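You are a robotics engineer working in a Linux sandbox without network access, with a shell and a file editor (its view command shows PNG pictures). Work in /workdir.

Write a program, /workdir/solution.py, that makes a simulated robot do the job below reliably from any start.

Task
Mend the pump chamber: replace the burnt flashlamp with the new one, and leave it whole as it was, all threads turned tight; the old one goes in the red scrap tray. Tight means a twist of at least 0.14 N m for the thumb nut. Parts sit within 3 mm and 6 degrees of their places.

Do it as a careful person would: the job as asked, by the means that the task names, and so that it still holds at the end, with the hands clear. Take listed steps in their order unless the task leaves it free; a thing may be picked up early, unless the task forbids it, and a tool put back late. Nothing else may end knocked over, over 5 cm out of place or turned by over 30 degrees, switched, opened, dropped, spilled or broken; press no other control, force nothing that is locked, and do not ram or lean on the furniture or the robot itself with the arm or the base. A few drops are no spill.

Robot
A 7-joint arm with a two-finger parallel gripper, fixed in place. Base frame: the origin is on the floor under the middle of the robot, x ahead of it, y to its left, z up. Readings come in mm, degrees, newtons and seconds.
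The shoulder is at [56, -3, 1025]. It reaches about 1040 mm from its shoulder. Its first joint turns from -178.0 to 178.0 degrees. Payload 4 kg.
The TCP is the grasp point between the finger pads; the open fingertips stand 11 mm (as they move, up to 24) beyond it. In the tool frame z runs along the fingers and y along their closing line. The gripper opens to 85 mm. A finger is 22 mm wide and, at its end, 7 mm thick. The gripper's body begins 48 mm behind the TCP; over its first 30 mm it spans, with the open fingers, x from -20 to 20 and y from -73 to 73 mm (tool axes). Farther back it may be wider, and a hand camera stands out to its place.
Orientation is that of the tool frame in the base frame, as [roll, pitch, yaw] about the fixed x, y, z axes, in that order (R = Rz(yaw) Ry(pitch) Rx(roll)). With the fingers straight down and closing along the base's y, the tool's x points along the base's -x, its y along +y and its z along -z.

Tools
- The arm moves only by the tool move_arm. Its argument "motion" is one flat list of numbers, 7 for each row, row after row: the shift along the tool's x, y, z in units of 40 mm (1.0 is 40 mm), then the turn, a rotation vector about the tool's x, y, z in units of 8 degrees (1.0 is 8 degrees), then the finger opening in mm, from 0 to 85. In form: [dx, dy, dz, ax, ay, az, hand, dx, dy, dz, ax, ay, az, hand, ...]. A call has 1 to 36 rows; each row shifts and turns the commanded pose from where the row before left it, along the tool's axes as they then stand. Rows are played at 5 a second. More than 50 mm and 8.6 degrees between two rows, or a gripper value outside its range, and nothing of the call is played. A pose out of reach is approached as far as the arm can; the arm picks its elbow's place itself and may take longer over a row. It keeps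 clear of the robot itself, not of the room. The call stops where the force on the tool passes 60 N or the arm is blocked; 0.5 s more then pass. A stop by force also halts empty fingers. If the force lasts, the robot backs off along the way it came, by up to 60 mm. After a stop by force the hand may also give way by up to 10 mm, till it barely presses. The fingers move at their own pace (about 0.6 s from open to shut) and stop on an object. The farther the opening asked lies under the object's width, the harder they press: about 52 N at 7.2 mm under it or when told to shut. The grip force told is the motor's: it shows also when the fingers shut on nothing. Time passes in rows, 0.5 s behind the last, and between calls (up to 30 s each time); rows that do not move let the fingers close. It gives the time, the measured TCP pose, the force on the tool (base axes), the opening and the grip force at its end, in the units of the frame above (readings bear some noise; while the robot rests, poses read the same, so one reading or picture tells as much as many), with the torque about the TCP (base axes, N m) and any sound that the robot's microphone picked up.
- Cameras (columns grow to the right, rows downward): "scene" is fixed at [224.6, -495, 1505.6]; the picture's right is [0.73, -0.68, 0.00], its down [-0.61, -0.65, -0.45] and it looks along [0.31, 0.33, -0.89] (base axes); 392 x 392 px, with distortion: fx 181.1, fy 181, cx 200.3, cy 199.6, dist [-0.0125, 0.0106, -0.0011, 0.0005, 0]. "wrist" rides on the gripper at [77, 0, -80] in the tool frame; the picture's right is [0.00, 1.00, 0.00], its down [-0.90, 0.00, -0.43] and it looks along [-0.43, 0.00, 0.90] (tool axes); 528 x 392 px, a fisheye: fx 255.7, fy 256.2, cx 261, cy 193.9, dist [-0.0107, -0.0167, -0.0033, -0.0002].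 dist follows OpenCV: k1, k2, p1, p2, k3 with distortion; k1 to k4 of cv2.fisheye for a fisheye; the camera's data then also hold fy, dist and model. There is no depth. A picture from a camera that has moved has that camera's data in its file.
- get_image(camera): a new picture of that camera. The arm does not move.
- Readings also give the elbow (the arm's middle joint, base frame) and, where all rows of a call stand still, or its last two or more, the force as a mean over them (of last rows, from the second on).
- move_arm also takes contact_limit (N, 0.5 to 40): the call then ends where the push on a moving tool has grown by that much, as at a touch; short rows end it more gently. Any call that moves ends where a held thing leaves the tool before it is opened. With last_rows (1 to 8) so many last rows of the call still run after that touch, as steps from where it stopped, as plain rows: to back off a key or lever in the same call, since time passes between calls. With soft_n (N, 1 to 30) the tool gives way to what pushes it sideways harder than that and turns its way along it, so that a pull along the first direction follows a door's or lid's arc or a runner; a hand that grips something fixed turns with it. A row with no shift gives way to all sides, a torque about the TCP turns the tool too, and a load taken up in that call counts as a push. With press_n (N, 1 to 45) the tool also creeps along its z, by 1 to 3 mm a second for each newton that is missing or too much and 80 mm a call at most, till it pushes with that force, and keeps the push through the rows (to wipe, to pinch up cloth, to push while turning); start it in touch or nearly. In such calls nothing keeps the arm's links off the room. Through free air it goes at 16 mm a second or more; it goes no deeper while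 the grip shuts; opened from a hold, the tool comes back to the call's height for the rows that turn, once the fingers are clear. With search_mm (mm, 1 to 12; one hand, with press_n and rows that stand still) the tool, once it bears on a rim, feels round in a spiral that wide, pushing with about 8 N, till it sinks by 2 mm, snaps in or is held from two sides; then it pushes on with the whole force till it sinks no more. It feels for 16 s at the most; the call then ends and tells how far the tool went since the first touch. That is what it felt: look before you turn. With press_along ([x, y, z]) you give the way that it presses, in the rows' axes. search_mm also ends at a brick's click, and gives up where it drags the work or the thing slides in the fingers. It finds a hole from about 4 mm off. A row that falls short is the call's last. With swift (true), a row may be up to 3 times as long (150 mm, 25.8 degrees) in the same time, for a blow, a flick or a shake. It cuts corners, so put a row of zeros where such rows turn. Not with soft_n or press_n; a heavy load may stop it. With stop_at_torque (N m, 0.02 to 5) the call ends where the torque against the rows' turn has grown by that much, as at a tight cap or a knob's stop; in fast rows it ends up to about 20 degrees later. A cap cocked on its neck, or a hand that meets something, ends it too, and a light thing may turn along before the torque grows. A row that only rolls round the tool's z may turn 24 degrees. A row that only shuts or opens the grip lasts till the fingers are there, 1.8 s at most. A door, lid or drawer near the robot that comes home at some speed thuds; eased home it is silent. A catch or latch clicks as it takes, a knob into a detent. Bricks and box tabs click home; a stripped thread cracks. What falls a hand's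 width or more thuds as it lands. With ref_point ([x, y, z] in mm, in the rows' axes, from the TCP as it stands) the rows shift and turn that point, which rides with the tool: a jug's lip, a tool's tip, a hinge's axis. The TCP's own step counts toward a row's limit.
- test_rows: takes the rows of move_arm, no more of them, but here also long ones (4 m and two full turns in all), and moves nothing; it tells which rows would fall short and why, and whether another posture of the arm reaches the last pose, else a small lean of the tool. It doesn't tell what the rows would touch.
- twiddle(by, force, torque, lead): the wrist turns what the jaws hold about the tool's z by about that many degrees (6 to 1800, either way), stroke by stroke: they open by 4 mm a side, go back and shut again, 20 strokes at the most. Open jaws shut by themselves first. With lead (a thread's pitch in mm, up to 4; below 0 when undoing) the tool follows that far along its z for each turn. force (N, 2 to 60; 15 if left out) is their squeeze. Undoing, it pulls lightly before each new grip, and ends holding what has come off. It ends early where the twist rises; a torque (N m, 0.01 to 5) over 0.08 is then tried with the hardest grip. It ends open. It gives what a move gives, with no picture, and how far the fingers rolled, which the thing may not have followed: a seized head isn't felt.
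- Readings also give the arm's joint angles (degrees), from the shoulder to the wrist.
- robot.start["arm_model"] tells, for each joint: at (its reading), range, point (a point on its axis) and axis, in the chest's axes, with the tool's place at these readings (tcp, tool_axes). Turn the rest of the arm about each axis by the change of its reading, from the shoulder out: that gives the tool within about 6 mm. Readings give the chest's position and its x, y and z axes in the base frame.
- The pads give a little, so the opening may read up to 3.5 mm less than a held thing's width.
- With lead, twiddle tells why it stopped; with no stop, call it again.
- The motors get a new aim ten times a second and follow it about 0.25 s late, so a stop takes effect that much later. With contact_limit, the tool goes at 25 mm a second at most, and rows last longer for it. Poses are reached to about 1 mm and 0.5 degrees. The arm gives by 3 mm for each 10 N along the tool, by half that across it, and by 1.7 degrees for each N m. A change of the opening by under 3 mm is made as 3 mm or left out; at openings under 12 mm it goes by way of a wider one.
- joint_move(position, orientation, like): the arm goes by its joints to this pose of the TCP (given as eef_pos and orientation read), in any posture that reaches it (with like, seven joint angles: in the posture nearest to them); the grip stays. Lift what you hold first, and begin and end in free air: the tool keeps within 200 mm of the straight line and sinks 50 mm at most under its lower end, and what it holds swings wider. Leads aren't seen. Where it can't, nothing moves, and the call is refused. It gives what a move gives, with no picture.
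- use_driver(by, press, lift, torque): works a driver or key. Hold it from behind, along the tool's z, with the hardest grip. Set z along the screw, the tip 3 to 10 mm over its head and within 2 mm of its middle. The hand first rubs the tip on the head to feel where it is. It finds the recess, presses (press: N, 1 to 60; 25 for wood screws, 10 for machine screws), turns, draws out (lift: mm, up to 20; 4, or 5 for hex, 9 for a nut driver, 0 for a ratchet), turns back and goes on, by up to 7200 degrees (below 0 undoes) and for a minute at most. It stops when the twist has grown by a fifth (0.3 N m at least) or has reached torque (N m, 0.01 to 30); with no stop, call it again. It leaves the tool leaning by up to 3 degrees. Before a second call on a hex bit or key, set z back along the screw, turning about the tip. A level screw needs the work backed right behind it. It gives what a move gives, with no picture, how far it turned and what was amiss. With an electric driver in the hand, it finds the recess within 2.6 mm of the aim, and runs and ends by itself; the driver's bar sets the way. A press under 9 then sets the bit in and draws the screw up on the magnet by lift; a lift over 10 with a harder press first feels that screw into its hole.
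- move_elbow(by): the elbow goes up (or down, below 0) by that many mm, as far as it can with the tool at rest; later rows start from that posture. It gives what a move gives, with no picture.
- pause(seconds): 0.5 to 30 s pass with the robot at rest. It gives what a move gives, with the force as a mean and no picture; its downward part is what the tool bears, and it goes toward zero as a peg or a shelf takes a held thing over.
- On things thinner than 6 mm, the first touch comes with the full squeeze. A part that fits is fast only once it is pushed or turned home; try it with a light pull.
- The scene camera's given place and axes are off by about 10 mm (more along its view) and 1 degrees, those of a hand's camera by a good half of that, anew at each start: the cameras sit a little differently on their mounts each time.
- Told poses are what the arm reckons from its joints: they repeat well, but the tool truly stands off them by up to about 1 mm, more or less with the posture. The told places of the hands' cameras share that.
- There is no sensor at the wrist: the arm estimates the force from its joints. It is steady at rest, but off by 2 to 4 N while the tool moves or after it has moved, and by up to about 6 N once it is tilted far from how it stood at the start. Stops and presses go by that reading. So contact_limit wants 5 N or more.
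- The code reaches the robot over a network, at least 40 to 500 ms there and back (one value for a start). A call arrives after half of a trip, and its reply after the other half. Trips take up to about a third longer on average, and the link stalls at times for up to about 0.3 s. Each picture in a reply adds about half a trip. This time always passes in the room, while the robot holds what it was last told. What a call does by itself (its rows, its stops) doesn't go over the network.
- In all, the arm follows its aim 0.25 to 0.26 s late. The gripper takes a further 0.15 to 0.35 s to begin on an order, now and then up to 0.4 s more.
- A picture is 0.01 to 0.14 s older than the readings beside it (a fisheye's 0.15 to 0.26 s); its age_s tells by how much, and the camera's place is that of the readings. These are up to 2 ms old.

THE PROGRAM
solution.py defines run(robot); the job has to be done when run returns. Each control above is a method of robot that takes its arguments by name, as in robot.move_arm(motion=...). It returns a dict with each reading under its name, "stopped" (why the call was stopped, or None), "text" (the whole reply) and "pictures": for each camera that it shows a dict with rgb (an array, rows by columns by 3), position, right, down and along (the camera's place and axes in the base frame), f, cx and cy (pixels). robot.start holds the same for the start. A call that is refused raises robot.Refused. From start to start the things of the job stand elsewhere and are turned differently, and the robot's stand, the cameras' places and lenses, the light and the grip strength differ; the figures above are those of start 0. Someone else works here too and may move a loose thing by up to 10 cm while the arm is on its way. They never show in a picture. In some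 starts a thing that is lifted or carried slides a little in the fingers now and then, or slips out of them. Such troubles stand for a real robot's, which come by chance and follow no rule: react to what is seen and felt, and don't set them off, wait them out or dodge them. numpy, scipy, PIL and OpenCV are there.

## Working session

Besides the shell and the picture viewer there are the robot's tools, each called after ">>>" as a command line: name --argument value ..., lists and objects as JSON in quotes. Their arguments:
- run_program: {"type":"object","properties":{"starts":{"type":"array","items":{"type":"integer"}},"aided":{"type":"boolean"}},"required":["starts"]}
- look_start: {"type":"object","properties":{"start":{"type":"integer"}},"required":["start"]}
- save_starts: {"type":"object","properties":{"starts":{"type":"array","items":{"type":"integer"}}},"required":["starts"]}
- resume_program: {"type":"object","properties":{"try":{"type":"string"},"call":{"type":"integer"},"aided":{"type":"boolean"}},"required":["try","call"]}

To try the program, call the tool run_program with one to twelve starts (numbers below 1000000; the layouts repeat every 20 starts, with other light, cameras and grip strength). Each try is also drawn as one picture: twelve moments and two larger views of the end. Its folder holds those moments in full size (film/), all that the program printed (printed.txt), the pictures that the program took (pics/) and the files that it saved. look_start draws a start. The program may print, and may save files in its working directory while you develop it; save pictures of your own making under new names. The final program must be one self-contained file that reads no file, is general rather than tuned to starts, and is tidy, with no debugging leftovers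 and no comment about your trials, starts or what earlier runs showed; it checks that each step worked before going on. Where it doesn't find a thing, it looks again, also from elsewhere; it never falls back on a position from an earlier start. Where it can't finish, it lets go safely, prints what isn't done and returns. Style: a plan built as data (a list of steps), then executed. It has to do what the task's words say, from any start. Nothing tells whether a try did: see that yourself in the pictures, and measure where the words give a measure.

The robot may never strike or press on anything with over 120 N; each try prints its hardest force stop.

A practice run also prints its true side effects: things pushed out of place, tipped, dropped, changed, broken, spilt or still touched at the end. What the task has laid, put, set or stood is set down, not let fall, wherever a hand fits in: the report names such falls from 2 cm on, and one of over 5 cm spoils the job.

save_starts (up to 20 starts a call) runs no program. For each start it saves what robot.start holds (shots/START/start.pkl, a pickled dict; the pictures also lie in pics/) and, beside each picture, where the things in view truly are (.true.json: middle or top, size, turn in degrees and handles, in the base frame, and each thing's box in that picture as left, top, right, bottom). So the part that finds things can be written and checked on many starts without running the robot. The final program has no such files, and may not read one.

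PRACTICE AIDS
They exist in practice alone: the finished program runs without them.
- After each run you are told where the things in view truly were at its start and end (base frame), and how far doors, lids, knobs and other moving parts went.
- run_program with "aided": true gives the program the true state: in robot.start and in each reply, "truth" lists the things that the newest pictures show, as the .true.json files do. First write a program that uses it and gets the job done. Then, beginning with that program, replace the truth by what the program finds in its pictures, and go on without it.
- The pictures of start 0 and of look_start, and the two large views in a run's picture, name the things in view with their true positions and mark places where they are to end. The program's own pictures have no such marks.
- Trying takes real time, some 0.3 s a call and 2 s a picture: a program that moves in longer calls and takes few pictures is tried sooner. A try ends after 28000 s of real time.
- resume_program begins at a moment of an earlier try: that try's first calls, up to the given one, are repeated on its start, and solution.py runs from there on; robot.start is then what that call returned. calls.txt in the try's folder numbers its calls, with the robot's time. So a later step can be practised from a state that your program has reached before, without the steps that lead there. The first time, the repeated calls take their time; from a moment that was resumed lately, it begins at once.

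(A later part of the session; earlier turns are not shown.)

```bash
cd /workdir; cat dev/head.py dev/eye.py
```

```text
"""Replaces the flashlamp of a pump chamber.

The hand camera is first calibrated on the chamber itself. Each thing is then found by laying its outline on the
pictures, the chamber is taken apart and put together again in the order of PLAN, and each step is checked by sight,
touch or sound, and tried afresh if it went wrong. Lengths are in mm, angles in degrees, forces in N.
"""
import functools
import re
from dataclasses import dataclass
from typing import Callable

import cv2
import numpy as np
from scipy.spatial.transform import Rotation


def turn(vector):
    """The matrix of a rotation vector given in degrees."""
    return Rotation.from_rotvec(np.asarray(vector, float), degrees=True).as_matrix()


def yawed(angle):
    return turn([0, 0, angle])


def ramp(value, low, high):
    return np.clip((value - low) / (high - low), 0, 1)


class Pose:
    def __init__(self, position, axes=np.eye(3)):
        self.p, self.R = np.array(position, float), np.array(axes, float)

    def __matmul__(self, other):
        return Pose(self.place(other.p), self.R @ other.R)

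    def place(self, points):
        return np.asarray(points, float) @ self.R.T + self.p

    def local(self, points):
        return (np.asarray(points, float) - self.p) @ self.R

    def inverse(self):
        return Pose(-self.p @ self.R, self.R.T)

    def nudged(self, step):
        """This pose after a shift (mm) and a turn (degrees) along its own axes."""
        return self @ Pose(step[:3], turn(step[3:]))

    def raised(self, height):
        return Pose(self.p + [0, 0, height], self.R)

    def step_to(self, other):
        """The shift and turn that nudged needs to make the other pose of this one."""
        return np.r_[self.local(other.p), Rotation.from_matrix(self.R.T @ other.R).as_rotvec(degrees=True)]

    @property
    def yaw(self):
        return np.degrees(np.arctan2(self.R[1, 0], self.R[0, 0]))

    @property
    def tilt(self):
        return np.degrees(np.arccos(np.clip(abs(self.R[2, 2]), 0, 1)))


def hue_mask(rgb, hue, spread, saturation, value):
    """How surely (0 to 1) each colour is of the given hue and at least so strong and bright."""
    hsv = cv2.cvtColor(np.asarray(rgb, np.float32).reshape(-1, 1, 3), cv2.COLOR_RGB2HSV).reshape(rgb.shape)
    off = np.abs((hsv[..., 0] - hue + 180) % 360 - 180)
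    return (ramp(off, spread + 4, spread) * ramp(hsv[..., 1], saturation - 0.1, saturation)
            * ramp(hsv[..., 2], 0.7 * value, value))


class Shot:
    """A white-balanced picture of the hand camera with its geometry."""

    def __init__(self, picture, mount, tool, opening):
        rgb = picture["rgb"].astype(np.float32)
        pixels = rgb[::4, ::4].reshape(-1, 3)
        pixels = pixels[(pixels.min(1) > 30) & (pixels.max(1) < 240)]
        gain = np.ones(3)
        for limit in (0.4, 0.25, 0.15):
            scaled = pixels * gain
            grey = scaled[np.ptp(scaled, axis=1) < limit * scaled.max(1)].mean(0)
            gain *= grey.mean() / grey
        self.rgb = (rgb * gain).astype(np.float32)
        axes = np.column_stack([picture["right"], picture["down"], picture["along"]])
        self.told = Pose(picture["position"], Rotation.from_matrix(axes).as_matrix())
        self.mount, self.tool, self.fingers = mount, tool, finger_solids(opening)
        self.focal = np.array([picture["f"], picture["fy"]], float)
        self.centre = np.array([picture["cx"], picture["cy"]], float)
        self.dist = np.array(picture["dist"], float)

    @property
    def camera(self):
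        return self.told.nudged(self.mount)

    def project(self, points, camera=None):
        q = (camera or self.camera).local(points)
        radius = np.hypot(q[..., 0], q[..., 1]) + 1e-9
        angle = np.minimum(np.arctan2(radius, q[..., 2]), 1.5)
        scale = angle * np.polyval(np.r_[self.dist[::-1], 1], angle ** 2) / radius
        return q[..., :2] * scale[..., None] * self.focal + self.centre

    def shows(self, points):
        """Which points lie in the picture and are not hidden by the hand."""
        pixels, (rows, columns) = self.project(points), self.rgb.shape[:2]
        seen = (pixels > 3).all(-1) & (pixels < [columns - 4, rows - 4]).all(-1)
        seen &= np.linalg.norm(pixels - self.centre, axis=-1) < columns / 2 - 9
        eye, points = self.tool.local(self.camera.p), self.tool.local(points)
        for finger in self.fingers:
            seen &= finger.entry(eye, points) > 1
        return seen

    def sample(self, pixels):
        pixels = pixels.astype(np.float32)
        return cv2.remap(self.rgb, pixels[..., 0], pixels[..., 1], cv2.INTER_CUBIC, borderMode=cv2.BORDER_REPLICATE)


class Paint:
    """A surface's colour: a mix of red, green and blue in which it stands out, and the range of its hue."""

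    def __init__(self, mix, *shade):
        self.mix, self.shade = np.array(mix, np.float32), shade

    def mask(self, rgb):
        return hue_mask(rgb, *self.shade)


BLUE = Paint((-1, 0, 1), 214, 14, 0.35, 22)
YELLOW = Paint((0.5, 0.5, -1), 52, 14, 0.25, 60)
GOLD = Paint((0.5, 0.5, -1), 45, 13, 0.3, 25)
COPPER = Paint((1, -0.3, -0.7), 21, 9, 0.4, 30)
RED = Paint((1, -0.5, -0.5), 0, 9, 0.4, 50)
PALE = Paint((1 / 3, 1 / 3, 1 / 3))
DARK = Paint((-1 / 3, -1 / 3, -1 / 3))
GLASS = Paint((-1.4, 0.1, 1.6))
STEEL = Paint((1.5, 0, -1.5))
SOOT = Paint((-0.6, 0, 0))


class Solid:
    """A convex prism: an anticlockwise outline drawn out along one axis."""

    def __init__(self, outline, low, high, paint=None, axis=2):
        outline = np.array(outline, float)
        n = len(outline)
        side = np.roll(outline, -1, 0) - outline
        side = np.c_[side[:, 1], -side[:, 0], np.zeros(n)] / np.linalg.norm(side, axis=1, keepdims=True)
        points = np.vstack([np.c_[outline, np.full(n, z)] for z in (low, high)])
        self.points = np.roll(points, axis + 1, 1)
        self.normals = np.roll(np.vstack([side, [0, 0, -1], [0, 0, 1]]), axis + 1, 1)
        self.offsets = (self.points @ self.normals.T).max(0)
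        self.edges = np.array([edge for i in range(n) for edge in (
            (i, (i + 1) % n, i, n), (n + i, n + (i + 1) % n, i, n + 1), (i, n + i, (i - 1) % n, i))])
        self.paint = paint

    def entry(self, eye, points):
        """At what share of the way from the eye to each point its ray enters the solid (inf: never)."""
        speed = (points - eye) @ self.normals.T
        share = (self.offsets - self.normals @ eye) / np.where(np.abs(speed) < 1e-9, 1e-9, speed)
        enter = np.where(speed < 0, share, 0).max(-1)
        return np.where(enter < np.where(speed >= 0, share, np.inf).min(-1), enter, np.inf)

    def rim(self, eye, spacing):
        """Points on the outline that the eye sees, with the directions along it and out of it."""
        facing = self.normals @ eye > self.offsets
        points, along, outward = [], [], []
        for a, b, one, other in self.edges[facing[self.edges[:, 2]] != facing[self.edges[:, 3]]]:
            edge = self.points[b] - self.points[a]
            length = np.linalg.norm(edge)
            if length < 0.6:
                continue
            n = max(1, int(length / spacing))
            out = np.cross(edge, self.points[a] - eye)
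            out *= np.sign(out @ (self.normals[one] + self.normals[other])) / np.linalg.norm(out)
            points.append(self.points[a] + edge * ((np.arange(n) + 0.5) / n)[:, None])
            along += [edge / length] * n
            outward += [out] * n
        return np.vstack(points), np.array(along), np.array(outward)


def box(x, y, z, paint=None):
    (x0, x1), (y0, y1), (z0, z1) = [(-v / 2, v / 2) if np.isscalar(v) else sorted(v) for v in (x, y, z)]
    return Solid([(x0, y0), (x1, y0), (x1, y1), (x0, y1)], z0, z1, paint)


def rod(diameter, low, high, paint=None, axis=2, centre=(0, 0)):
    angles = np.arange(20) * np.pi / 10
    return Solid(np.c_[np.cos(angles), np.sin(angles)] * diameter * 0.503 + centre, low, high, paint, axis)


def channel(length, width, height, wall, roof, paint):
    return [box(length, width, (height / 2 - roof, height / 2), paint)] + [
        box(length, (s * width / 2, s * (width / 2 - wall)), height, paint) for s in (-1, 1)]


def fingertip(opening):
    """How far the fingertips stand beyond the TCP."""
    return np.interp(opening, [20, 40, 57, 72, 85], [24, 22.5, 19.7, 16, 11])


def finger_solids(opening):
    tip, half = fingertip(opening), opening / 2
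    return [box(70, 90, (-90, -50))] + [solid for s in (-1, 1) for solid in (
        box(24, (s * (half + 1.5), s * (half + 13)), (tip - 40, tip + 1)),
        box(40, (s * (half + 1.5), s * 75), (-70, tip - 34)))]


def outline(shot, solids, pose, spacing=2.5):
    """The points of a thing's outline that a shot shows: in the thing's axes, in pixels, their normals, paints."""
    eye = pose.local(shot.camera.p)
    found = []
    for solid in solids:
        if solid.paint is None:
            continue
        points, along, outward = solid.rim(eye, spacing)
        seen = shot.shows(pose.place(points))
        for other in solids:
            if other is not solid:
                entry = other.entry(eye, points + outward * 0.6)
                seen &= np.isinf(entry) if other.paint is solid.paint else entry > 0.99
        pixels, ahead, beside = [shot.project(pose.place(points + d * 0.5)) for d in (0, along, outward)]
        normals = (ahead - pixels) @ [[0, 1], [-1, 0]]
        normals *= np.sign((normals * (beside - pixels)).sum(1, keepdims=True))
        normals /= np.linalg.norm(normals, axis=1, keepdims=True) + 1e-9
        if seen.any():
            found.append((points[seen], pixels[seen], normals[seen], solid.paint))
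    return found


def match_edges(shot, solids, pose, reach):
    """Seeks the colour edge within reach (pixels) of each outline point."""
    steps = np.arange(-reach - 2.5, reach + 2.6, 0.5)
    matches = []
    for points, pixels, normals, paint in outline(shot, solids, pose):
        line = pixels[:, None] + steps[:, None] * normals[:, None]
        colours = np.mean([shot.sample(line + k * normals[:, None, ::-1] * [1, -1]) for k in (-1, 0, 1)], 0)
        level = colours @ paint.mix
        fall = np.maximum(level[:, 3:-5] + level[:, 2:-6] - level[:, 5:-3] - level[:, 6:-2], 0) / 2
        score = fall[:, 1:-1] * (fall[:, 1:-1] >= np.maximum(fall[:, :-2], fall[:, 2:]))
        if paint.shade:
            mask = paint.mask(colours)
            score = score * mask[:, 1:-9] * (1 - 0.9 * mask[:, 10:])
        best = np.argmax(np.minimum(score, 25 + 0.2 * score) * np.exp(-(steps[5:-5] / reach) ** 2), 1)
        rows = np.arange(len(best))
        before, peak, after = [fall[rows, best + k] for k in range(3)]
        offset = steps[best + 5] + np.clip(0.25 * (after - before) / np.maximum(2 * peak - before - after, 1e-3), -1, 1)
        matches.append((points, pixels + offset[:, None] * normals, normals, ramp(score[rows, best], 4, 20)))
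    return [np.concatenate(column) for column in zip(*matches)]


def settle(residuals, state, sigma, weights, scale):
    """Robust least squares; sigma holds how far each unknown is expected to lie from zero."""
    state = state.copy()
    free = np.flatnonzero(sigma)
    for _ in range(4):
        error = residuals(state)
        slopes = np.column_stack([residuals(state + 0.02 * np.eye(len(state))[i]) - error for i in free]) / 0.02
        weighted = slopes.T * weights / (1 + (error / scale) ** 2) ** 2
        prior = 1 / sigma[free] ** 2
        state[free] -= np.linalg.solve(weighted @ slopes + np.diag(prior), weighted @ error + prior * state[free])
    return state


def fit(shots, solids, guess, sigma, reaches=(8, 4, 2, 1.5), calibrate=False):
    """Lays a thing's outline on the shots. Gives its pose and the share of the outline that lies on an edge.

    The share is taken for its ends and for its sides, and the lesser counts. With calibrate, the camera's seat on its mount is fitted too.
    """
    mount = shots[0].mount
    state = np.r_[np.zeros(6), mount]
    sigma = np.r_[sigma, np.multiply([6, 6, 6, 1, 1, 1], calibrate)]

    def residuals(state):
        pose = guess.nudged(state[:6])
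        return np.concatenate([((shot.project(pose.place(points), shot.told.nudged(state[6:])) - pixels)
                                * normals).sum(1) for shot, (points, pixels, normals, _) in matches])

    for reach in reaches:
        matches = [(shot, match_edges(shot, solids, guess.nudged(state[:6]), reach)) for shot in shots]
        matches = [(shot, match) for shot, match in matches if match]
        if not matches:
            return guess, 0.0
        weights = np.concatenate([match[3] for _, match in matches])
        state = settle(residuals, state, sigma, weights, 0.8 * reach)
        mount[:] = state[6:]
    error = residuals(state)
    on_edge = (weights > 0.2) & (np.abs(error) < 1.2)
    leverage = [(residuals(state + np.eye(12)[axis]) - error) ** 2 + 1e-9 for axis in (0, 1)]
    return guess.nudged(state[:6]), min(np.average(on_edge, weights=share) for share in leverage)


def seek(shots, face, colour, centre, radius, levels):
    """Level poses near centre at which all shots show a patch of this colour, the likeliest first.

    The face gives the patch's length, its width and its height over the thing's middle.
    """
    length, width, rise = face
    cell = max(2.0, width / 12)
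    border = max(6.0, 2 * cell)

    def grid(span):
        steps = np.arange(-int(span / cell), int(span / cell) + 1) * cell
        return np.stack(np.meshgrid(steps, steps, [0.0]), -1)[:, :, 0]

    offsets, patch = grid(radius + length / 2 + border), grid(np.hypot(length, width) / 2 + border)
    stencils = {}
    for yaw in range(0, 180 if length > width else 1, 4 if length > 4 * width else 10):
        beyond = (np.abs(patch @ yawed(yaw))[..., :2] - [length / 2, width / 2]).max(-1)
        face, ring = beyond < 0, (beyond > 1) & (beyond < 1 + border)
        stencils[yaw] = (face / face.sum() - ring / ring.sum()).astype(np.float32)
    best = np.zeros(offsets.shape)
    for level in levels:
        points = offsets + [centre[0], centre[1], level + rise]
        plans = [np.where(shot.shows(points), colour(shot.sample(shot.project(points))), np.nan) for shot in shots]
        plan = np.nan_to_num(np.fmin.reduce(plans)).astype(np.float32)
        for yaw, stencil in stencils.items():
            score = cv2.filter2D(plan, -1, stencil)
            better = score > best[..., 0]
            best[better, 0], best[better, 1:] = score[better], (level, yaw)
    scores = best[..., 0] * (np.linalg.norm(offsets, axis=-1) < radius)
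    poses = []
    while scores.max() > 0.15 and len(poses) < 8:
        at = np.unravel_index(scores.argmax(), scores.shape)
        poses.append(Pose(offsets[at] + [centre[0], centre[1], best[at][1]], yawed(best[at][2])))
        apart = np.abs((offsets - offsets[at]) @ poses[-1].R)
        scores[(apart[..., 0] < 0.7 * length) & (apart[..., 1] < width)] = 0
    return poses
```

```bash
cd /workdir; sed -n 1,420p dev/job.py
```

```text
# ---------------------------------------------------------------------------------------------------- the things


@dataclass(frozen=True, eq=False)
class Kind:
    """A sort of thing. Its axes lie in its middle: x along it, z up. The fingers close along its y."""

    size: tuple
    solids: list
    face: tuple             # the patch by which it is sought: length, width, height over its middle
    colour: Callable        # how much a colour is that patch's
    grip: float = 0         # the TCP's height over its middle
    opening: float = 0      # the fingers' opening to go round it
    squeeze: float = 0      # the opening asked to hold it
    entry: float = 0        # how far over its seat it is clear of the chamber
    gate: float = 0         # how far over its seat the fit becomes close
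    round_about: int = None  # the axis about which it is round

    def sigma(self, *values):
        """How far a pose may be off along and about each axis; turns that change nothing are left out."""
        sigma = np.array(values, float)
        if self.round_about is not None:
            sigma[3 + self.round_about] = 0
        return sigma


def lamp_kind(glass, caps, colour):
    solids = [rod(10, -55, 55, glass, 0), rod(12, -77, -55, caps, 0), rod(12, 55, 77, caps, 0)]
    return Kind((154, 12, 12), solids, (154, 11, 2), colour,
                grip=20, opening=28, squeeze=6, entry=18, gate=6, round_about=0)


NUT = Kind((22, 22, 21), [rod(20.6, -2.3, 10.2, GOLD), rod(12.4, -10.5, -2.3, GOLD), rod(6.2, 10.3, 10.4, DARK)],
           (21, 21, 10), GOLD.mask, grip=16.5, opening=36, squeeze=10, entry=18, gate=16, round_about=2)
COVER = Kind((216, 57, 48), [box(216, 56.8, (23.9, 24), BLUE), box(85, 28, (24.2, 24.3), YELLOW)],
             (85, 28, 24), YELLOW.mask, grip=18, opening=72, squeeze=45, entry=72, gate=23)
HOOD = Kind((96, 40, 40), channel(95.1, 38.8, 39.1, 3.3, 2.1, GOLD),
            (95, 39, 20), GOLD.mask, grip=23, opening=52, squeeze=30, entry=42, gate=6)
CLIP = Kind((18, 32, 28), channel(17.2, 31.4, 27.6, 4.3, 11.5, COPPER),
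            (17, 31, 14), COPPER.mask, grip=21, opening=44, squeeze=20, entry=20, gate=12)
NEW_LAMP = lamp_kind(GLASS, STEEL, lambda rgb: ramp(rgb.min(-1), 40, 170))
OLD_LAMP = lamp_kind(SOOT, SOOT, lambda rgb: ramp(rgb[..., 0], 170, 60))
TRAY = Kind((200, 90, 22), [box(199, 89, 22, RED)], (199, 89, 5), RED.mask)

# The chamber's axes lie in the middle of its shut cover: x along it, y toward the robot.
PARTS = {
    "left nut": (NUT, (99, 0, 34.5)),
    "right nut": (NUT, (-99, 0, 34.5)),
    "cover": (COVER, (0, 0, 0)),
    "hood": (HOOD, (0, 0, -4)),
    "left clip": (CLIP, (65, 0, 4)),
    "right clip": (CLIP, (-65, 0, 4)),
    "burnt lamp": (OLD_LAMP, (0, 0, 0)),
    "new lamp": (NEW_LAMP, (0, 0, 0)),
}
SHUT_CHAMBER = COVER.solids + [rod(22, 24, 45, centre=(x, 0)) for x in (-99, 99)]
BENCH_LEVEL = -49.5                     # the bench top, in the chamber's axes
BENCH = ((-470, 125), (-10, 186))       # the stretch of it on which parts are set aside
TRAY_FLOOR, REST_HEIGHT = 4, 19.5       # how far over the bench a lamp lies in the tray and on its rest
THREAD_LENGTH, THREAD_PITCH, NUT_TORQUE = 6, 1, 0.3
TRAVEL_HEIGHT = 112                     # over the bench, for the lowest point of hand and load
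SEEN = 0.42                             # the share of an outline that proves a thing to be there

# Places over the chamber from which the camera is calibrated: position, roll from the chamber's x, lean.
CALIBRATION_VIEWS = [
    ((0, 70, 150), 90, (0, 20, 0)), ((0, 20, 140), 45, (0, 0, 0)), ((30, 0, 105), 0, (0, 0, 0)),
    ((0, 40, 105), 90, (0, 0, 0)), ((-30, 0, 105), 180, (0, 0, 0)), ((-20, 0, 100), 90, (25, 10, 0)),
    ((20, 0, 100), 90, (-25, 10, 0)), ((0, 70, 85), 90, (0, 35, 0)),
]
WORKING_VIEWS = [((x, 0, 92), 0, (0, 0, 0)) for x in (99, 20, -60)]

# Where a part is tried when it bears on something short of its seat: the way its fit is closest, and the other way.
NUDGES = [(0, 0), (0, 0), (0.6, 0), (-0.6, 0), (0, 0.9), (0, -0.9), (1.2, 0), (-1.2, 0), (0.7, 0.9), (-0.7, -0.9),
          (0.7, -0.9), (-0.7, 0.9), (1.8, 0), (-1.8, 0), (0, 1.8), (0, -1.8)]


@dataclass(eq=False)
class Part:
    name: str
    kind: Kind
    seat: Pose = None       # its place in the chamber
    pose: Pose = None       # where it was last seen or set down
    home: Pose = None       # where it belongs when it is not in the chamber, if it has such a place
    lost: bool = False      # it is not at pose, only somewhere near
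    handled: bool = False   # it has been in the fingers


class Trouble(Exception):
    """A step did not go as meant and has to be tried afresh."""


class Dropped(Trouble):
    """The held part has left the fingers."""


# ------------------------------------------------------------------------------------------------------- the arm

SHOULDER = np.array([60.0, 0.0, 1025.0])
WRIST_BEHIND_TCP, WRIST_REACH = 310, 720
DOWN = np.diag([-1.0, 1.0, -1.0])
SURVEY_LEAN = (0, 25, 0)                # points the hand camera straight down


def hand_axes(roll, lean=(0, 0, 0)):
    return yawed(roll) @ DOWN @ turn(lean)


def bearing(position):
    return np.degrees(np.arctan2(position[1] - SHOULDER[1], position[0] - SHOULDER[0]))


def roll_and_lean(tool, near):
    """A tool pose's roll, counted within half a turn of near, and its lean from straight down."""
    roll = (np.degrees(np.arctan2(-tool.R[0, 1], tool.R[1, 1])) - near + 180) % 360 + near - 180
    return np.r_[roll, Rotation.from_matrix(hand_axes(roll).T @ tool.R).as_rotvec(degrees=True)]


def overreach(tool):
    """How far a tool pose would have to come toward the robot to be within reach."""
    wrist = tool.p - WRIST_BEHIND_TCP * tool.R[:, 2] - SHOULDER
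    return np.hypot(wrist[..., 0], wrist[..., 1]) - np.sqrt(np.maximum(WRIST_REACH ** 2 - wrist[..., 2] ** 2, 0))


def within_reach(tool):
    wrist = tool.place([0, 0, -WRIST_BEHIND_TCP])
    return Pose(tool.p - yawed(bearing(wrist))[:, 0] * max(overreach(tool), 0), tool.R)


class Arm:
    def __init__(self, robot):
        self.robot, self.reply = robot, robot.start
        self.opening = 85.0         # the opening asked of the fingers
        self.mount = np.zeros(6)    # how the camera sits off its told place
        self.snaps = 0              # how many clips have been heard to snap

    @property
    def tool(self):
        axes = Rotation.from_euler("xyz", self.reply["orientation"], degrees=True).as_matrix()
        return Pose(self.reply["eef_pos"], axes)

    @property
    def width(self):
        return self.reply["grip_width"]

    def call(self, control, **arguments):
        """Runs one control and gives why it stopped ("" if it ran to its end)."""
        try:
            self.reply = getattr(self.robot, control)(**arguments)
        except self.robot.Refused as refusal:
            raise Trouble(f"the robot refused a move: {refusal}")
        self.snaps += any(line.startswith("heard") and "snap" in line for line in self.reply["text"].splitlines())
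        stopped = self.reply["stopped"] or ""
        if "left the tool" in stopped:
            raise Dropped("it slipped out of the fingers")
        return stopped

    def look(self):
        picture = self.robot.get_image(camera="wrist")["pictures"]["wrist"]
        return Shot(picture, self.mount, self.tool, self.width)

    def play(self, rows, **options):
        """Plays rows of six with the opening asked. Tells whether a contact limit ended them."""
        for first in range(0, len(rows), 36):
            motion = [float(value) for row in rows[first:first + 36] for value in (*row, self.opening)]
            stopped = self.call("move_arm", motion=motion, **options)
            if "as much as was asked" in stopped:
                return True
            if stopped:
                raise Trouble(f"the arm was {stopped}")
        return False

    def rows_to(self, goal, step):
        """The rows of a straight move. A large roll goes the way that keeps the last joint within its range."""
        tool = self.tool
        start = roll_and_lean(tool, 180 + bearing(tool.p) + self.reply["joint angles"][6])
        end = roll_and_lean(goal, start[0])
        if abs(end[0] - start[0]) > 20:
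            end = roll_and_lean(goal, 180 + bearing(goal.p))
        count = int(np.ceil(max(np.linalg.norm(goal.p - tool.p) / step, np.linalg.norm(end - start) / 8, 1)))
        poses = [Pose(position, hand_axes(angles[0], angles[1:])) for position, angles in
                 zip(np.linspace(tool.p, goal.p, count + 1), np.linspace(start, end, count + 1))]
        return [a.step_to(b) / [40, 40, 40, 8, 8, 8] for a, b in zip(poses, poses[1:])] + [np.zeros(6)]

    def go(self, goal, step=35.0, **options):
        """Moves straight to a tool pose, by step mm a row. Tells whether a contact limit stopped it short."""
        for _ in range(3):
            if self.play(self.rows_to(goal, step), **options):
                return True
            if np.linalg.norm(self.tool.p - goal.p) < 4:
                return False
        raise Trouble("a place is out of reach")

    def line_up(self, goal):
        """Repeats the last bit of a move until the tool stands closely on the goal."""
        for _ in range(3):
            if np.linalg.norm((self.tool.p - goal.p)[:2]) > 0.35:
                self.go(goal)

    def sink(self, depth, force):
        """Goes slowly straight down. Tells whether it touched with that force."""
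        row = np.r_[self.tool.R.T @ [0, 0, -2 / 40], 0, 0, 0]
        return self.play([row] * int(np.ceil(depth / 2)) + [np.zeros(6)], contact_limit=force)

    def set_fingers(self, opening):
        self.opening = opening
        self.play([np.zeros(6)])

    def twiddle(self, **arguments):
        """Turns the thing between the fingers. Gives why that stopped and how far the fingers rolled."""
        stopped = self.call("twiddle", **arguments)
        rolled = re.search(r"fingers rolled: (-?[\d.]+)", self.reply["text"])
        return stopped, abs(float(rolled.group(1))) if rolled else 0.0


# --------------------------------------------------------------------------------------------- room on the bench


class Block:
    """An upright box about a pose (or about many places at once), from low to high over the pose's middle."""

    def __init__(self, pose, length, width, low, high=1000, shift=0):
        self.axes = yawed(pose.yaw)[:2, :2].T
        self.centre = pose.p[..., :2] + shift * self.axes[0]
        self.half = np.array([length, width]) / 2
        self.low, self.high = pose.p[..., 2].min() + low, pose.p[..., 2].max() + high

    def gap(self, other):
        if self.low >= other.high or other.low >= self.high:
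            return np.inf
        axes = np.vstack([self.axes, other.axes])
        spans = np.abs(axes @ self.axes.T) @ self.half + np.abs(axes @ other.axes.T) @ other.half
        return (np.abs((self.centre - other.centre) @ axes.T) - spans).max(-1)


def body_block(kind, pose):
    length, width, height = kind.size
    return Block(pose, length, width, -height / 2, height / 2)


def hand_blocks(kind, pose):
    """The room that the open hand takes round a part: fingertips, knuckles, body and camera."""
    return [Block(pose, 24, kind.opening + 26, kind.grip - 24), Block(pose, 40, kind.opening + 66, kind.grip + 14),
            Block(pose, 48, 150, kind.grip + 42), Block(pose, 80, 56, kind.grip + 55, shift=-65)]


def sight_block(kind, pose):
    """The room that has to be free for the camera to see a part's near end."""
    return Block(pose, 30, kind.size[1], 12 - kind.size[2] / 2, shift=-kind.size[0] / 2 - 10)


def least_gap(blocks, others):
    return functools.reduce(np.minimum, (block.gap(other) for block in blocks for other in others), 100.0)


# ------------------------------------------------------------------------------------------------------- the job


class Job:
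    def __init__(self, robot):
        self.arm = Arm(robot)
        self.parts = {name: Part(name, kind) for name, (kind, _) in PARTS.items()}
        self.chamber = self.tray = self.bench = None
        self.held = self.in_hand = None     # the part in the fingers, and its pose in the tool's axes
        self.bad_spots = []

    # Getting about

    def travel(self, goal, opening=None):
        """Goes up, across and down to a tool pose; the fingers are set before the way down."""
        tool, points = self.arm.tool, [[x, y, 24] for x in (-12, 12) for y in (-50, 50)]
        if self.held:
            points += list(self.in_hand.place(box(*self.held.kind.size).points))
        height = self.bench + TRAVEL_HEIGHT - min((points @ pose.R[2]).min() for pose in (tool, goal))
        if np.linalg.norm((goal.p - tool.p)[:2]) > 15 or np.linalg.norm(tool.step_to(goal)[3:]) > 10:
            if tool.p[2] < height - 2:
                self.arm.go(within_reach(tool.raised(height - tool.p[2])))
            if goal.p[2] < height - 2:
                self.arm.go(within_reach(goal.raised(height - goal.p[2])))
        if opening is not None and opening != self.arm.opening:
            self.arm.set_fingers(opening)
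        self.arm.go(goal)

    def tool_for(self, pose, height=0):
        """The tool pose that puts the held part so far over a pose."""
        return (pose @ self.in_hand.inverse()).raised(height)

    # Looking

    def view_from_above(self, place, height):
        axes = hand_axes(180 + bearing(place), SURVEY_LEAN)
        distance = np.clip(np.hypot(*(place - SHOULDER)[:2]) - 60, 250, None)
        position = SHOULDER * [1, 1, 0] + yawed(bearing(place)) @ [distance, 0, self.bench + height]
        self.travel(within_reach(Pose(position, axes)), None if self.held else 85)
        return self.arm.look()

    def levels(self, part):
        """The heights of a part's middle when it stands on the bench, in the tray, in its seat or at its home."""
        standing = self.bench + part.kind.size[2] / 2
        return [standing, standing + TRAY_FLOOR, part.seat.p[2]] + ([part.home.p[2]] if part.home else [])

    def find(self, kind, centre, radius, levels, loose=False, taken=()):
        """Seeks a thing round centre from more and more sides. A loose one may be tilted or between the levels."""
        height, shots = 130 + 0.4 * radius, []
        sigma = kind.sigma(8, 8, 8, 6, 6, 8) if loose else kind.sigma(8, 8, 0.5, 0, 0, 8)
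        for side in ((0.4, 0), (-0.4, 0), (0, 0.5), (0, -0.5), (-0.9, 0), (0.9, 0)):
            shots.append(self.view_from_above(self.chamber.place(self.chamber.local(centre) + np.r_[side, 0] * radius),
                                              height))
            if len(shots) > 1:
                fits = [fit(shots[-2:], kind.solids, guess, sigma)
                        for guess in seek(shots[-2:], kind.face, kind.colour, centre, radius, levels)]
                fits = [(pose, share) for pose, share in fits
                        if share > SEEN + 0.05 and all(np.linalg.norm(pose.p - other.p) > 12 for other in taken)]
                if fits:
                    return max(fits, key=lambda found: found[1])[0]
        return None

    def search(self, part):
        """Finds a part anew that is not where it was, first close by and then all over the bench."""
        kind, levels = part.kind, self.levels(part)
        taken = [other.pose for other in self.parts.values() if other.kind is kind and other is not part]
        heights = np.arange(levels[0], part.seat.p[2] + kind.entry + 8, 10)
        for radius in (140, 300):
            pose = self.find(kind, part.pose.p, radius, heights, loose=True, taken=taken)
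            if pose:
                break
        else:
            raise Trouble(f"the {part.name} is nowhere to be seen")
        if kind.round_about == 2:
            pose = pose.nudged([0, 0, 0, 0, 0, part.seat.yaw - pose.yaw])
        elif pose.R[:, 0] @ part.pose.R[:, 0] < 0:
            pose = pose.nudged([0, 0, 0, 0, 0, 180])
        level = min(levels, key=lambda level: abs(level - pose.p[2]))
        if abs(level - pose.p[2]) < 3 and pose.tilt < 6:
            pose = Pose([*pose.p[:2], level], yawed(pose.yaw))
        part.pose, part.lost = pose, False

    def confirm(self, part, reaches=(8, 4, 2, 1.5)):
        """Takes a picture, tells whether the part is about where it is thought to be, and refines that place."""
        pose, share = fit([self.arm.look()], part.kind.solids, part.pose, part.kind.sigma(4, 4, 0.3, 0, 0, 3), reaches)
        there = share > SEEN and np.linalg.norm(pose.p - part.pose.p) < 10
        if there:
            part.pose = pose
        return there

    def check_load(self):
        """Makes sure that the part is still held, and follows it if it has slid in the fingers."""
        kind = self.held.kind
        if self.arm.width < kind.squeeze + 2:
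            raise Dropped("it is no longer in the fingers")
        expected = self.arm.tool @ self.in_hand
        sigma = (1.5, 0.1, 0.4, 0, 0.3, 0) if kind.round_about == 0 else (1, 0.1, 3, 0, 3, 0)
        pose, share = fit([self.arm.look()], kind.solids, expected, kind.sigma(*sigma), (12, 6, 3, 1.5))
        slide = expected.step_to(pose)
        if share > SEEN and (np.linalg.norm(slide[:3]) > 1.2 or abs(slide[4]) > 2):
            self.in_hand = self.arm.tool.inverse() @ pose

    def is_seated(self, part, slack=2.0):
        """Looks whether a part lies in its seat; if it seems not to, once more from further along."""
        kind, shots = part.kind, []
        sigma = kind.sigma(1, 1, 1, 0, 0.5, 1) if kind.round_about == 0 else kind.sigma(0.7, 1, 3, 2, 2, 1)
        for along in (0, 45):
            self.travel(within_reach(part.seat @ Pose([along, 0, kind.grip + 50], DOWN)))
            shots.append(self.arm.look())
            pose, share = fit(shots, kind.solids, part.seat, sigma)
            if share > 0.35 and np.abs(part.seat.local(pose.p)).max() < slack and pose.tilt < 3:
                part.pose = part.seat
                return True
        return False

    # Room

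    def obstacles(self, without=None):
        chamber, lamp = self.chamber, self.parts["new lamp"]
        blocks = [Block(chamber, 292, 76, -50, -23), Block(chamber, 170, 30, -50, 8), body_block(TRAY, self.tray),
                  Block(lamp.home, 172, 52, -26, 7)]
        blocks += [Block(chamber, 8, 8, -50, 47, shift=x) for x in (-99, 99)]
        return blocks + [body_block(part.kind, part.pose) for part in self.parts.values() if part is not without]

    def free_spot(self, part):
        """The nearest place on the bench where a part and the hand round it are well clear of everything."""
        kind, lamp, cover = part.kind, self.parts["new lamp"], self.parts["cover"]
        length, width, height = kind.size
        (x0, x1), (y0, y1) = BENCH
        x, y = (v.ravel() for v in np.meshgrid(np.arange(x0 + length / 2, x1 - length / 2, 3.0),
                                               np.arange(y1 - width / 2, y0 + width / 2, -3.0)))
        spots = Pose(self.chamber.place(np.c_[x, y, np.full(len(x), BENCH_LEVEL + height / 2)]), self.chamber.R)
        standing = self.obstacles(part)
        wanted = self.bad_spots + hand_blocks(NEW_LAMP, lamp.pose) + hand_blocks(OLD_LAMP, self.tray)
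        if kind is NUT and np.linalg.norm(cover.pose.p - cover.seat.p) < 10:
            room = self.free_spot(cover)
            wanted += [body_block(COVER, room), sight_block(COVER, room)] + hand_blocks(COVER, room)
        gap = np.minimum(least_gap(hand_blocks(kind, spots) + [sight_block(kind, spots)], standing),
                         least_gap([body_block(kind, spots)], standing + wanted) - 5)
        stretch = overreach(Pose(spots.p + [0, 0, kind.grip + 50], DOWN))
        if kind is COVER:
            cost = np.hypot(0.3 * x, y1 - y)
        else:
            cost = np.hypot(0.5 * x, y) + 2 * np.maximum(np.maximum(x - x1, y - y1) + 45, 0)
        cost += 10 * np.maximum(12 - gap, 0) + np.maximum(stretch + 80, 0) + 1e5 * ((gap < 2) | (stretch > 0))
        if cost.min() > 1e5:
            raise Trouble(f"there is no room for the {part.name}")
        return Pose(spots.p[cost.argmin()], spots.R)

    # Picking up

    def ways_round(self, kind, pose):
        """A pose turned so that the hand over it is within reach and its last joint well within its range."""
        if kind.round_about == 0 and not 20 < (pose.yaw - bearing(pose.p)) % 360 <= 200:
            pose = pose.nudged([0, 0, 0, 0, 0, 180])
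        leans = sorted(range(-30, 31, 2), key=abs) if kind.round_about == 0 else [0]
        for lean in leans:
            leaned = pose.nudged([0, 0, 0, lean, 0, 0])
            if overreach((leaned @ Pose([0, 0, kind.grip], DOWN)).raised(45)) < 0:
                return leaned
        return pose

    def choose_grasp(self, part):
        """The tool's pose in a part's axes that leaves the hand most room."""
```

```bash
cd /workdir; sed -n 421,900p dev/job.py; cat dev/probe.py
```

```text
        kind, obstacles = part.kind, self.obstacles(part)
        part.pose = self.ways_round(kind, part.pose)

        def merit(angle):
            turned = part.pose.nudged([0, 0, 0, 0, 0, angle])
            in_range = 15 < (turned.yaw - bearing(turned.p)) % 360 < 345
            return in_range, min(least_gap(hand_blocks(kind, turned), obstacles), 2)

        angle = max({0: [0], 2: [0, 45, -45, 90, 135, 180], None: [0, 180]}[kind.round_about], key=merit)
        if kind.round_about == 2:
            part.pose, angle = part.pose.nudged([0, 0, 0, 0, 0, angle]), 0
        return Pose([0, 0, kind.grip], yawed(angle) @ DOWN)

    def approach(self, part):
        """Brings the open fingers round a part, looking at it on the way. Tells whether it is between them."""
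        kind, grasp = part.kind, self.choose_grasp(part)
        over = kind.size[2] / 2 + 36 - kind.grip
        self.travel(within_reach((part.pose @ grasp).raised(over + 35)), kind.opening)
        if not self.confirm(part):
            return False
        self.arm.go((part.pose @ grasp).raised(over))
        if not self.confirm(part):
            return False
        touched = self.arm.go(part.pose @ grasp, step=5, contact_limit=9)
        if not touched and self.confirm(part, (5, 2, 1.5)):
            if np.linalg.norm(self.arm.tool.p - (part.pose @ grasp).p) < 3:
                return True
        self.arm.go(self.arm.tool.raised(over), step=10)
        return False

    def unscrew(self, part):
        force = 30
        for _ in range(8):
            stopped, _ = self.arm.twiddle(by=-1800, force=force, lead=-THREAD_PITCH)
            if "come off" in stopped:
                self.arm.opening = part.kind.squeeze
                return
            if stopped:
                force = 60
        raise Trouble(f"the {part.name} does not come off")

    def fetch(self, part):
        """Picks a part up from wherever it is, unless it is held already."""
        if self.held is part:
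            return
        kind = part.kind
        for _ in range(4):
            if part.lost:
                self.search(part)
            if self.approach(part):
                break
            part.lost = True
        else:
            raise Trouble(f"the fingers do not get round the {part.name}")
        if not part.handled and np.linalg.norm(part.pose.p - part.seat.p) < 3:
            part.seat.p[:2] = part.pose.p[:2]       # the seat as the camera sees it from the gripping pose
        part.handled, in_chamber = True, np.linalg.norm((part.pose.p - part.seat.p)[:2]) < 10
        if kind is NUT and in_chamber:
            self.unscrew(part)
            expected = self.arm.tool @ Pose([0, 0, kind.grip], DOWN)
            sigma = (1, 0.5, 3, 0, 0, 0)
        else:
            self.arm.set_fingers(kind.squeeze)
            across = self.arm.tool.local(part.pose.p)[1]
            expected = Pose(part.pose.p - across * self.arm.tool.R[:, 1], part.pose.R)
            expected = expected.nudged([0, 0, 0, 0, 0, (self.arm.tool.yaw - expected.yaw + 90) % 180 - 90])
            sigma = (1.5, 1, 0.2, 0, 0, 0.1)
        if not max(kind.size[1] - 4, kind.squeeze + 2) < self.arm.width < kind.size[1] + 2.5:
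            self.arm.set_fingers(kind.opening)
            part.lost = True
            raise Trouble(f"the fingers did not close on the {part.name}")
        pose, share = fit([self.arm.look()], kind.solids, expected, kind.sigma(*sigma), (6, 3, 2, 1.5))
        self.held, self.in_hand = part, self.arm.tool.inverse() @ (pose if share > SEEN else expected)
        self.arm.go(self.arm.tool.raised(max(25, in_chamber * kind.entry + 8)), step=6)

    # Setting down

    def lower_onto(self, pose):
        """Lowers the held part until it bears. Gives how far over the pose that is."""
        height = self.arm.tool.p[2] - self.tool_for(pose).p[2]
        if not self.arm.sink(height + 10, 8 if self.held.kind is COVER else 6):
            self.check_load()
            raise Trouble(f"nothing bears the {self.held.name} there")
        return self.arm.tool.p[2] - self.tool_for(pose).p[2]

    def let_go(self, opening=None):
        """Opens the fingers and draws them up off the part."""
        part = self.held
        part.pose, self.held = self.arm.tool @ self.in_hand, None
        self.arm.set_fingers(opening or part.kind.opening)
        self.arm.go(self.arm.tool.raised(part.kind.size[2] / 2 + 40 - part.kind.grip), step=10)

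    def set_down(self, pose, opening=None):
        """Sets the held part down on a level place, unless something is in the way there."""
        part = self.held
        self.travel(within_reach(self.tool_for(pose, 55)))
        self.check_load()
        if self.arm.go(self.tool_for(pose, 8), step=5, contact_limit=7) or self.lower_onto(pose) > 7:
            self.bad_spots.append(body_block(part.kind, pose))
            self.arm.go(self.arm.tool.raised(20), step=10)
            raise Trouble(f"something is in the way of the {part.name}")
        if pose.tilt > 3:
            self.arm.go(self.arm.tool.raised(2))
        self.let_go(opening)
        part.pose = Pose([*part.pose.p[:2], pose.p[2]], yawed(part.pose.yaw))

    def set_aside(self):
        part = self.held
        self.set_down(self.ways_round(part.kind, part.home) if part.home else self.free_spot(part))
        if not self.confirm(part):
            self.search(part)

    def insert(self, seat):
        """Lowers the held part into a seat; where it bears too early, lifts it and tries a little to the side."""
        part, kind = self.held, self.held.kind
        self.travel(within_reach(self.tool_for(seat, kind.entry + 15)))
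        for nudge in NUDGES:
            self.check_load()
            aim = seat @ Pose([*(nudge if kind.round_about == 0 else nudge[::-1]), 0])
            if not self.arm.go(self.tool_for(aim, kind.gate + 3), step=3, contact_limit=7):
                self.arm.line_up(self.tool_for(aim, kind.gate + 3))
                if self.lower_onto(aim) < (4 if kind is CLIP else 2.8):
                    return
            height = self.arm.tool.p[2] - self.tool_for(seat).p[2]
            self.arm.go(self.arm.tool.raised(max(6, kind.gate + 5 - height)), step=5)
        self.arm.go(self.tool_for(seat, kind.entry + 15), step=6)
        raise Trouble(f"the {part.name} does not go into its seat")

    def press_home(self, part, snaps):
        """Presses on a clip with the shut fingertips until it is heard to snap."""
        over = part.seat @ Pose([0, 0, part.kind.size[2] / 2 + fingertip(0) + 4], DOWN)
        self.arm.set_fingers(0)
        self.arm.go(over, step=5)
        for force in (20, 30, 40, 45):
            self.arm.play([np.zeros(6)] * 10, press_n=force)
            if self.arm.snaps > snaps:
                break
        self.arm.go(over.raised(15), step=5)
        if self.arm.snaps == snaps:
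            raise Trouble(f"the {part.name} does not snap in")

    def screw_down(self, part):
        """Turns the held nut until it stands the torque twice over without going on."""
        part.pose, self.held, refusals = part.seat, None, 0
        for _ in range(10):
            stopped, rolled = self.arm.twiddle(by=1800, force=30, lead=THREAD_PITCH, torque=NUT_TORQUE)
            refusals = refusals + 1 if "torque" in stopped or "too hard" in stopped else 0
            if refusals > 1 and (rolled < 30 or refusals > 2):
                break
        self.arm.set_fingers(part.kind.opening)
        self.arm.go(self.arm.tool.raised(35), step=10)
        if refusals < 2:
            raise Trouble(f"the {part.name} does not come tight")

    # The steps

    def spot_chamber(self):
        """A first, rough pose of the chamber, by the label on its cover."""
        for x, y in ((440, -20), (400, -280), (400, 240), (600, -20), (280, -20)):
            axes = Rotation.from_matrix(hand_axes(180, SURVEY_LEAN)).as_euler("xyz", degrees=True)
            self.arm.call("joint_move", position=[x, y, 1185], orientation=axes.tolist(),
                          like=[float(bearing((x, y))), 0, 0, 70, 0, 80, 0])
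            shots = [self.arm.look()]
            for guess in seek(shots, COVER.face, COVER.colour, shots[0].camera.p, 300, range(880, 1020, 12))[:3]:
                pose, share = fit(shots, COVER.solids, guess, [10, 10, 20, 0, 0, 8], (10, 5, 3, 1.5))
                if share > SEEN:
                    return pose.nudged([0, 0, 0, 0, 0, 180 * (pose.local(SHOULDER)[1] < 0)]), shots
        raise Trouble("the chamber is nowhere to be seen")

    def measure_chamber(self, _):
        """Finds the chamber, and from views all round it both its pose and the camera's seat on its mount."""
        self.arm.mount[:] = 0
        chamber, shots = self.spot_chamber()
        for position, roll, lean in CALIBRATION_VIEWS + WORKING_VIEWS:
            self.arm.go(within_reach(chamber @ Pose(position, hand_axes(roll, lean))))
            shots.append(self.arm.look())
            chamber, share = fit(shots, SHUT_CHAMBER, chamber, [10, 10, 10, 0, 0, 3], (20, 10, 4, 1.5), calibrate=True)
        chamber, share = fit(shots[1:], SHUT_CHAMBER, chamber, [10, 10, 10, 0, 0, 3], (3, 2, 1.5), calibrate=True)
        if share < 0.6:
            raise Trouble("the views of the chamber do not agree")
        self.chamber, _ = fit(shots[-len(WORKING_VIEWS):], SHUT_CHAMBER, chamber, [1, 1, 0, 0, 0, 0.3], (2, 1.5))
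        self.bench = self.chamber.p[2] + BENCH_LEVEL
        for name, (_, seat) in PARTS.items():
            self.parts[name].pose = self.parts[name].seat = self.chamber @ Pose(seat)
        self.parts["new lamp"].seat = self.parts["burnt lamp"].seat

    def find_on_bench(self, kind, levels, name):
        for centre in ((-190, 70, 0), (190, 70, 0), (-190, -200, 0)):
            pose = self.find(kind, self.chamber.place(centre), 300, levels)
            if pose:
                return pose
        raise Trouble(f"the {name} is nowhere to be seen")

    def find_tray(self, _=None):
        self.tray = self.find_on_bench(TRAY, [self.bench + TRAY.size[2] / 2], "scrap tray")

    def find_new_lamp(self, part):
        part.pose = part.home = self.find_on_bench(NEW_LAMP, [self.bench + REST_HEIGHT + 6], part.name)

    def take_off(self, part):
        self.fetch(part)
        self.set_aside()

    def scrap(self, part):
        """Lays a lamp in the tray, wherever that stands by now."""
        self.fetch(part)
        for _ in range(3):
            bed = self.ways_round(part.kind, Pose([*self.tray.p[:2], self.levels(part)[1]], self.tray.R))
            self.travel(within_reach(self.tool_for(bed, 55)))
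            pose, share = fit([self.arm.look()], TRAY.solids, self.tray, [5, 5, 0.5, 0, 0, 3], (12, 6, 3, 1.5))
            if share > 0.3 and np.linalg.norm(pose.p - self.tray.p) < 10:
                break
            self.find_tray()
        self.set_down(bed, opening=19)
        if not self.in_tray(part, self.confirm(part, (12, 6, 3, 1.5))):
            raise Trouble(f"the {part.name} is not in the tray")

    def in_tray(self, part, just_seen=False):
        if not just_seen:
            self.find_tray()
            self.search(part)
        place = np.abs(self.tray.local(part.pose.place([[-77, 0, 0], [77, 0, 0]])))
        return (place < np.array(TRAY.size) / 2).all()

    def put_on(self, part):
        """Seats a part and makes it fast. After a failed try it is set aside and gripped afresh."""
        if self.held:
            self.set_aside()
        self.fetch(part)
        snaps = self.arm.snaps
        self.insert(part.seat.raised(THREAD_LENGTH * (part.kind is NUT)))
        if part.kind is NUT:
            self.screw_down(part)
        else:
            self.let_go()
        if part.kind is CLIP and self.is_seated(part, slack=3.5):
            self.press_home(part, snaps)
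        elif not self.is_seated(part):
            part.lost = True
            raise Trouble(f"the {part.name} does not lie in its seat")

    def check_scrap(self, part):
        if self.held or not self.in_tray(part):
            self.scrap(part)

    def withdraw(self, _=None):
        self.view_from_above(self.chamber.place([0, 150, 0]), 250)

    # Carrying out a plan

    def attempt(self, action, part):
        """Does one step, afresh after trouble. Gives the last trouble if it never worked."""
        for _ in range(6):
            try:
                return action(self, part)
            except Trouble as trouble:
                last = trouble
                if isinstance(trouble, Dropped) and self.held:
                    self.held.pose, self.held.lost = self.arm.tool @ self.in_hand, True
                    self.held = None
        return last

    def give_up(self):
        """Sets down what is held and gets the hand clear."""
        if self.held:
            self.attempt(lambda job, _: job.held and job.set_aside(), None)
        if self.chamber and not self.held:
            self.attempt(Job.withdraw, None)


PLAN = [
    ("measure the chamber", Job.measure_chamber, None),
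    ("find the scrap tray", Job.find_tray, None),
    ("find the {}", Job.find_new_lamp, "new lamp"),
    ("unscrew the {}", Job.take_off, "right nut"),
    ("unscrew the {}", Job.take_off, "left nut"),
    ("lift off the {}", Job.take_off, "cover"),
    ("lift off the {}", Job.take_off, "hood"),
    ("pull off the {}", Job.take_off, "left clip"),
    ("pull off the {}", Job.take_off, "right clip"),
    ("lay the {} in the scrap tray", Job.scrap, "burnt lamp"),
    ("lay the {} in the chamber", Job.put_on, "new lamp"),
    ("snap on the {}", Job.put_on, "right clip"),
    ("snap on the {}", Job.put_on, "left clip"),
    ("put on the {}", Job.put_on, "hood"),
    ("put on the {}", Job.put_on, "cover"),
    ("screw the {} tight", Job.put_on, "left nut"),
    ("screw the {} tight", Job.put_on, "right nut"),
    ("see that the {} is still in the tray", Job.check_scrap, "burnt lamp"),
    ("take the hand away", Job.withdraw, None),
]


def run(robot):
    job = Job(robot)
    for index, (_, action, name) in enumerate(PLAN):
        trouble = job.attempt(action, job.parts.get(name))
        if trouble:
            job.give_up()
            print(f"Stopped, as {trouble}. Not done:", "; ".join(words.format(n) for words, _, n in PLAN[index:]))
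            return
    print("The flashlamp is replaced, the chamber is whole and the burnt lamp lies in the scrap tray.")


# ======== dev instrumentation (never in the final program)
import pickle as _pk, sys as _sys, traceback as _tb
_LOG = open('log.txt', 'w')
def log(*a): print(*a, file=_LOG, flush=True)
def _f(v, n=1): return '[' + ' '.join('%.*f' % (n, x) for x in np.ravel(v)) + ']'
def _who(skip=('call', 'play', 'look', '_call', '_look', '_fit', '<listcomp>', '<lambda>', 'attempt', '_attempt', 'run', '_run', '<module>')):
    f = _sys._getframe(1); out = []
    while f and f.f_code.co_name != 'attempt':
        if f.f_code.co_name not in skip and not f.f_code.co_name.startswith('_'): out.append(f.f_code.co_name)
        f = f.f_back
    return '.'.join(out[::-1][-4:])
_S = {'n': 0, 'step': '', 'job': None, 'seen': set()}
_call0 = Arm.call
def _call(self, control, **kw):
    try: return _call0(self, control, **kw)
    finally:
        r = self.reply
        extra = [l[:160] for l in r['text'].split('\n') if not l.startswith(('clock','eef_pos','orientation','contact_force','torque:','grip_width','grasp_force','joint angles','elbow','chest','joints allow','mean force','stopped'))]
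        log('   ', _who(), r['clock'], _f(r['eef_pos']), _f(r['orientation']), 'F', _f(r['contact_force'], 0), 'w', r['grip_width'], r['grasp_force'], (r['stopped'] or '')[:90], extra or '')
Arm.call = _call
def _look(self):
    rep = dict(self.robot.get_image(camera='wrist')); rep['arm'] = {k: v for k, v in self.reply.items() if k != 'pictures'}
    rep['mount'] = self.mount.copy(); j = _S['job']; _S['n'] += 1
    if j.chamber: rep['chamber'] = (j.chamber.p, j.chamber.R)
    name = '%03d_%s_%s' % (_S['n'], _S['step'], _who().replace('.', '-'))
    _pk.dump(rep, open(name + '.pkl', 'wb')); log('  pic', name)
    for t in rep.get('truth', []):
        st = (t['name'], tuple(t.get('centre', t.get('top'))), t.get('yaw'), t.get('tilt'))
        if st not in _S['seen']: _S['seen'].add(st); log('        truth', st)
    sh = Shot(rep['pictures']['wrist'], self.mount, self.tool, self.width); sh.truth = rep.get('truth', [])
    return sh
Arm.look = _look
_fit0 = fit
def fit(shots, solids, guess, *a, **kw):
    pose, share = _fit0(shots, solids, guess, *a, **kw)
    log('  fit', _who(), 'share %.2f' % share, 'step', _f(guess.step_to(pose)), 'at', _f(pose.p), 'yaw %.1f' % pose.yaw, _f(shots[0].mount, 2) if kw.get('calibrate') else '')
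    return pose, share
_lower0 = Job.lower_onto
def _lower(self, pose):
    h = _lower0(self, pose); e = pose.local((self.arm.tool @ self.in_hand).p); e2 = self.held.seat.local((self.arm.tool @ self.in_hand).p)
    log('  TOUCH', _S['step'], 'h %.1f' % h, 'off aim', _f(e[:2]), 'off seat', _f(e2[:2]) if abs(e2[:2]).max() < 9 else '-'); return h
Job.lower_onto = _lower
_attempt0 = Job.attempt
def _attempt(self, action, part):
    _S['job'] = self; _S['step'] = action.__name__.strip('<>') + ('-' + part.name.replace(' ', '') if part else '')
    log('=== STEP', _S['step'])
    def _act(job, p):
        try: return action(job, p)
        except Trouble as t: log('!!! TROUBLE', _S['step'], t); _S['troubles'] = _S.get('troubles', 0) + 1; raise
    return _attempt0(self, _act, part)
Job.attempt = _attempt
_run0 = run
def run(robot):
    try: _run0(robot); log('END')
    except Exception: log('CRASH', _tb.format_exc()); raise
```

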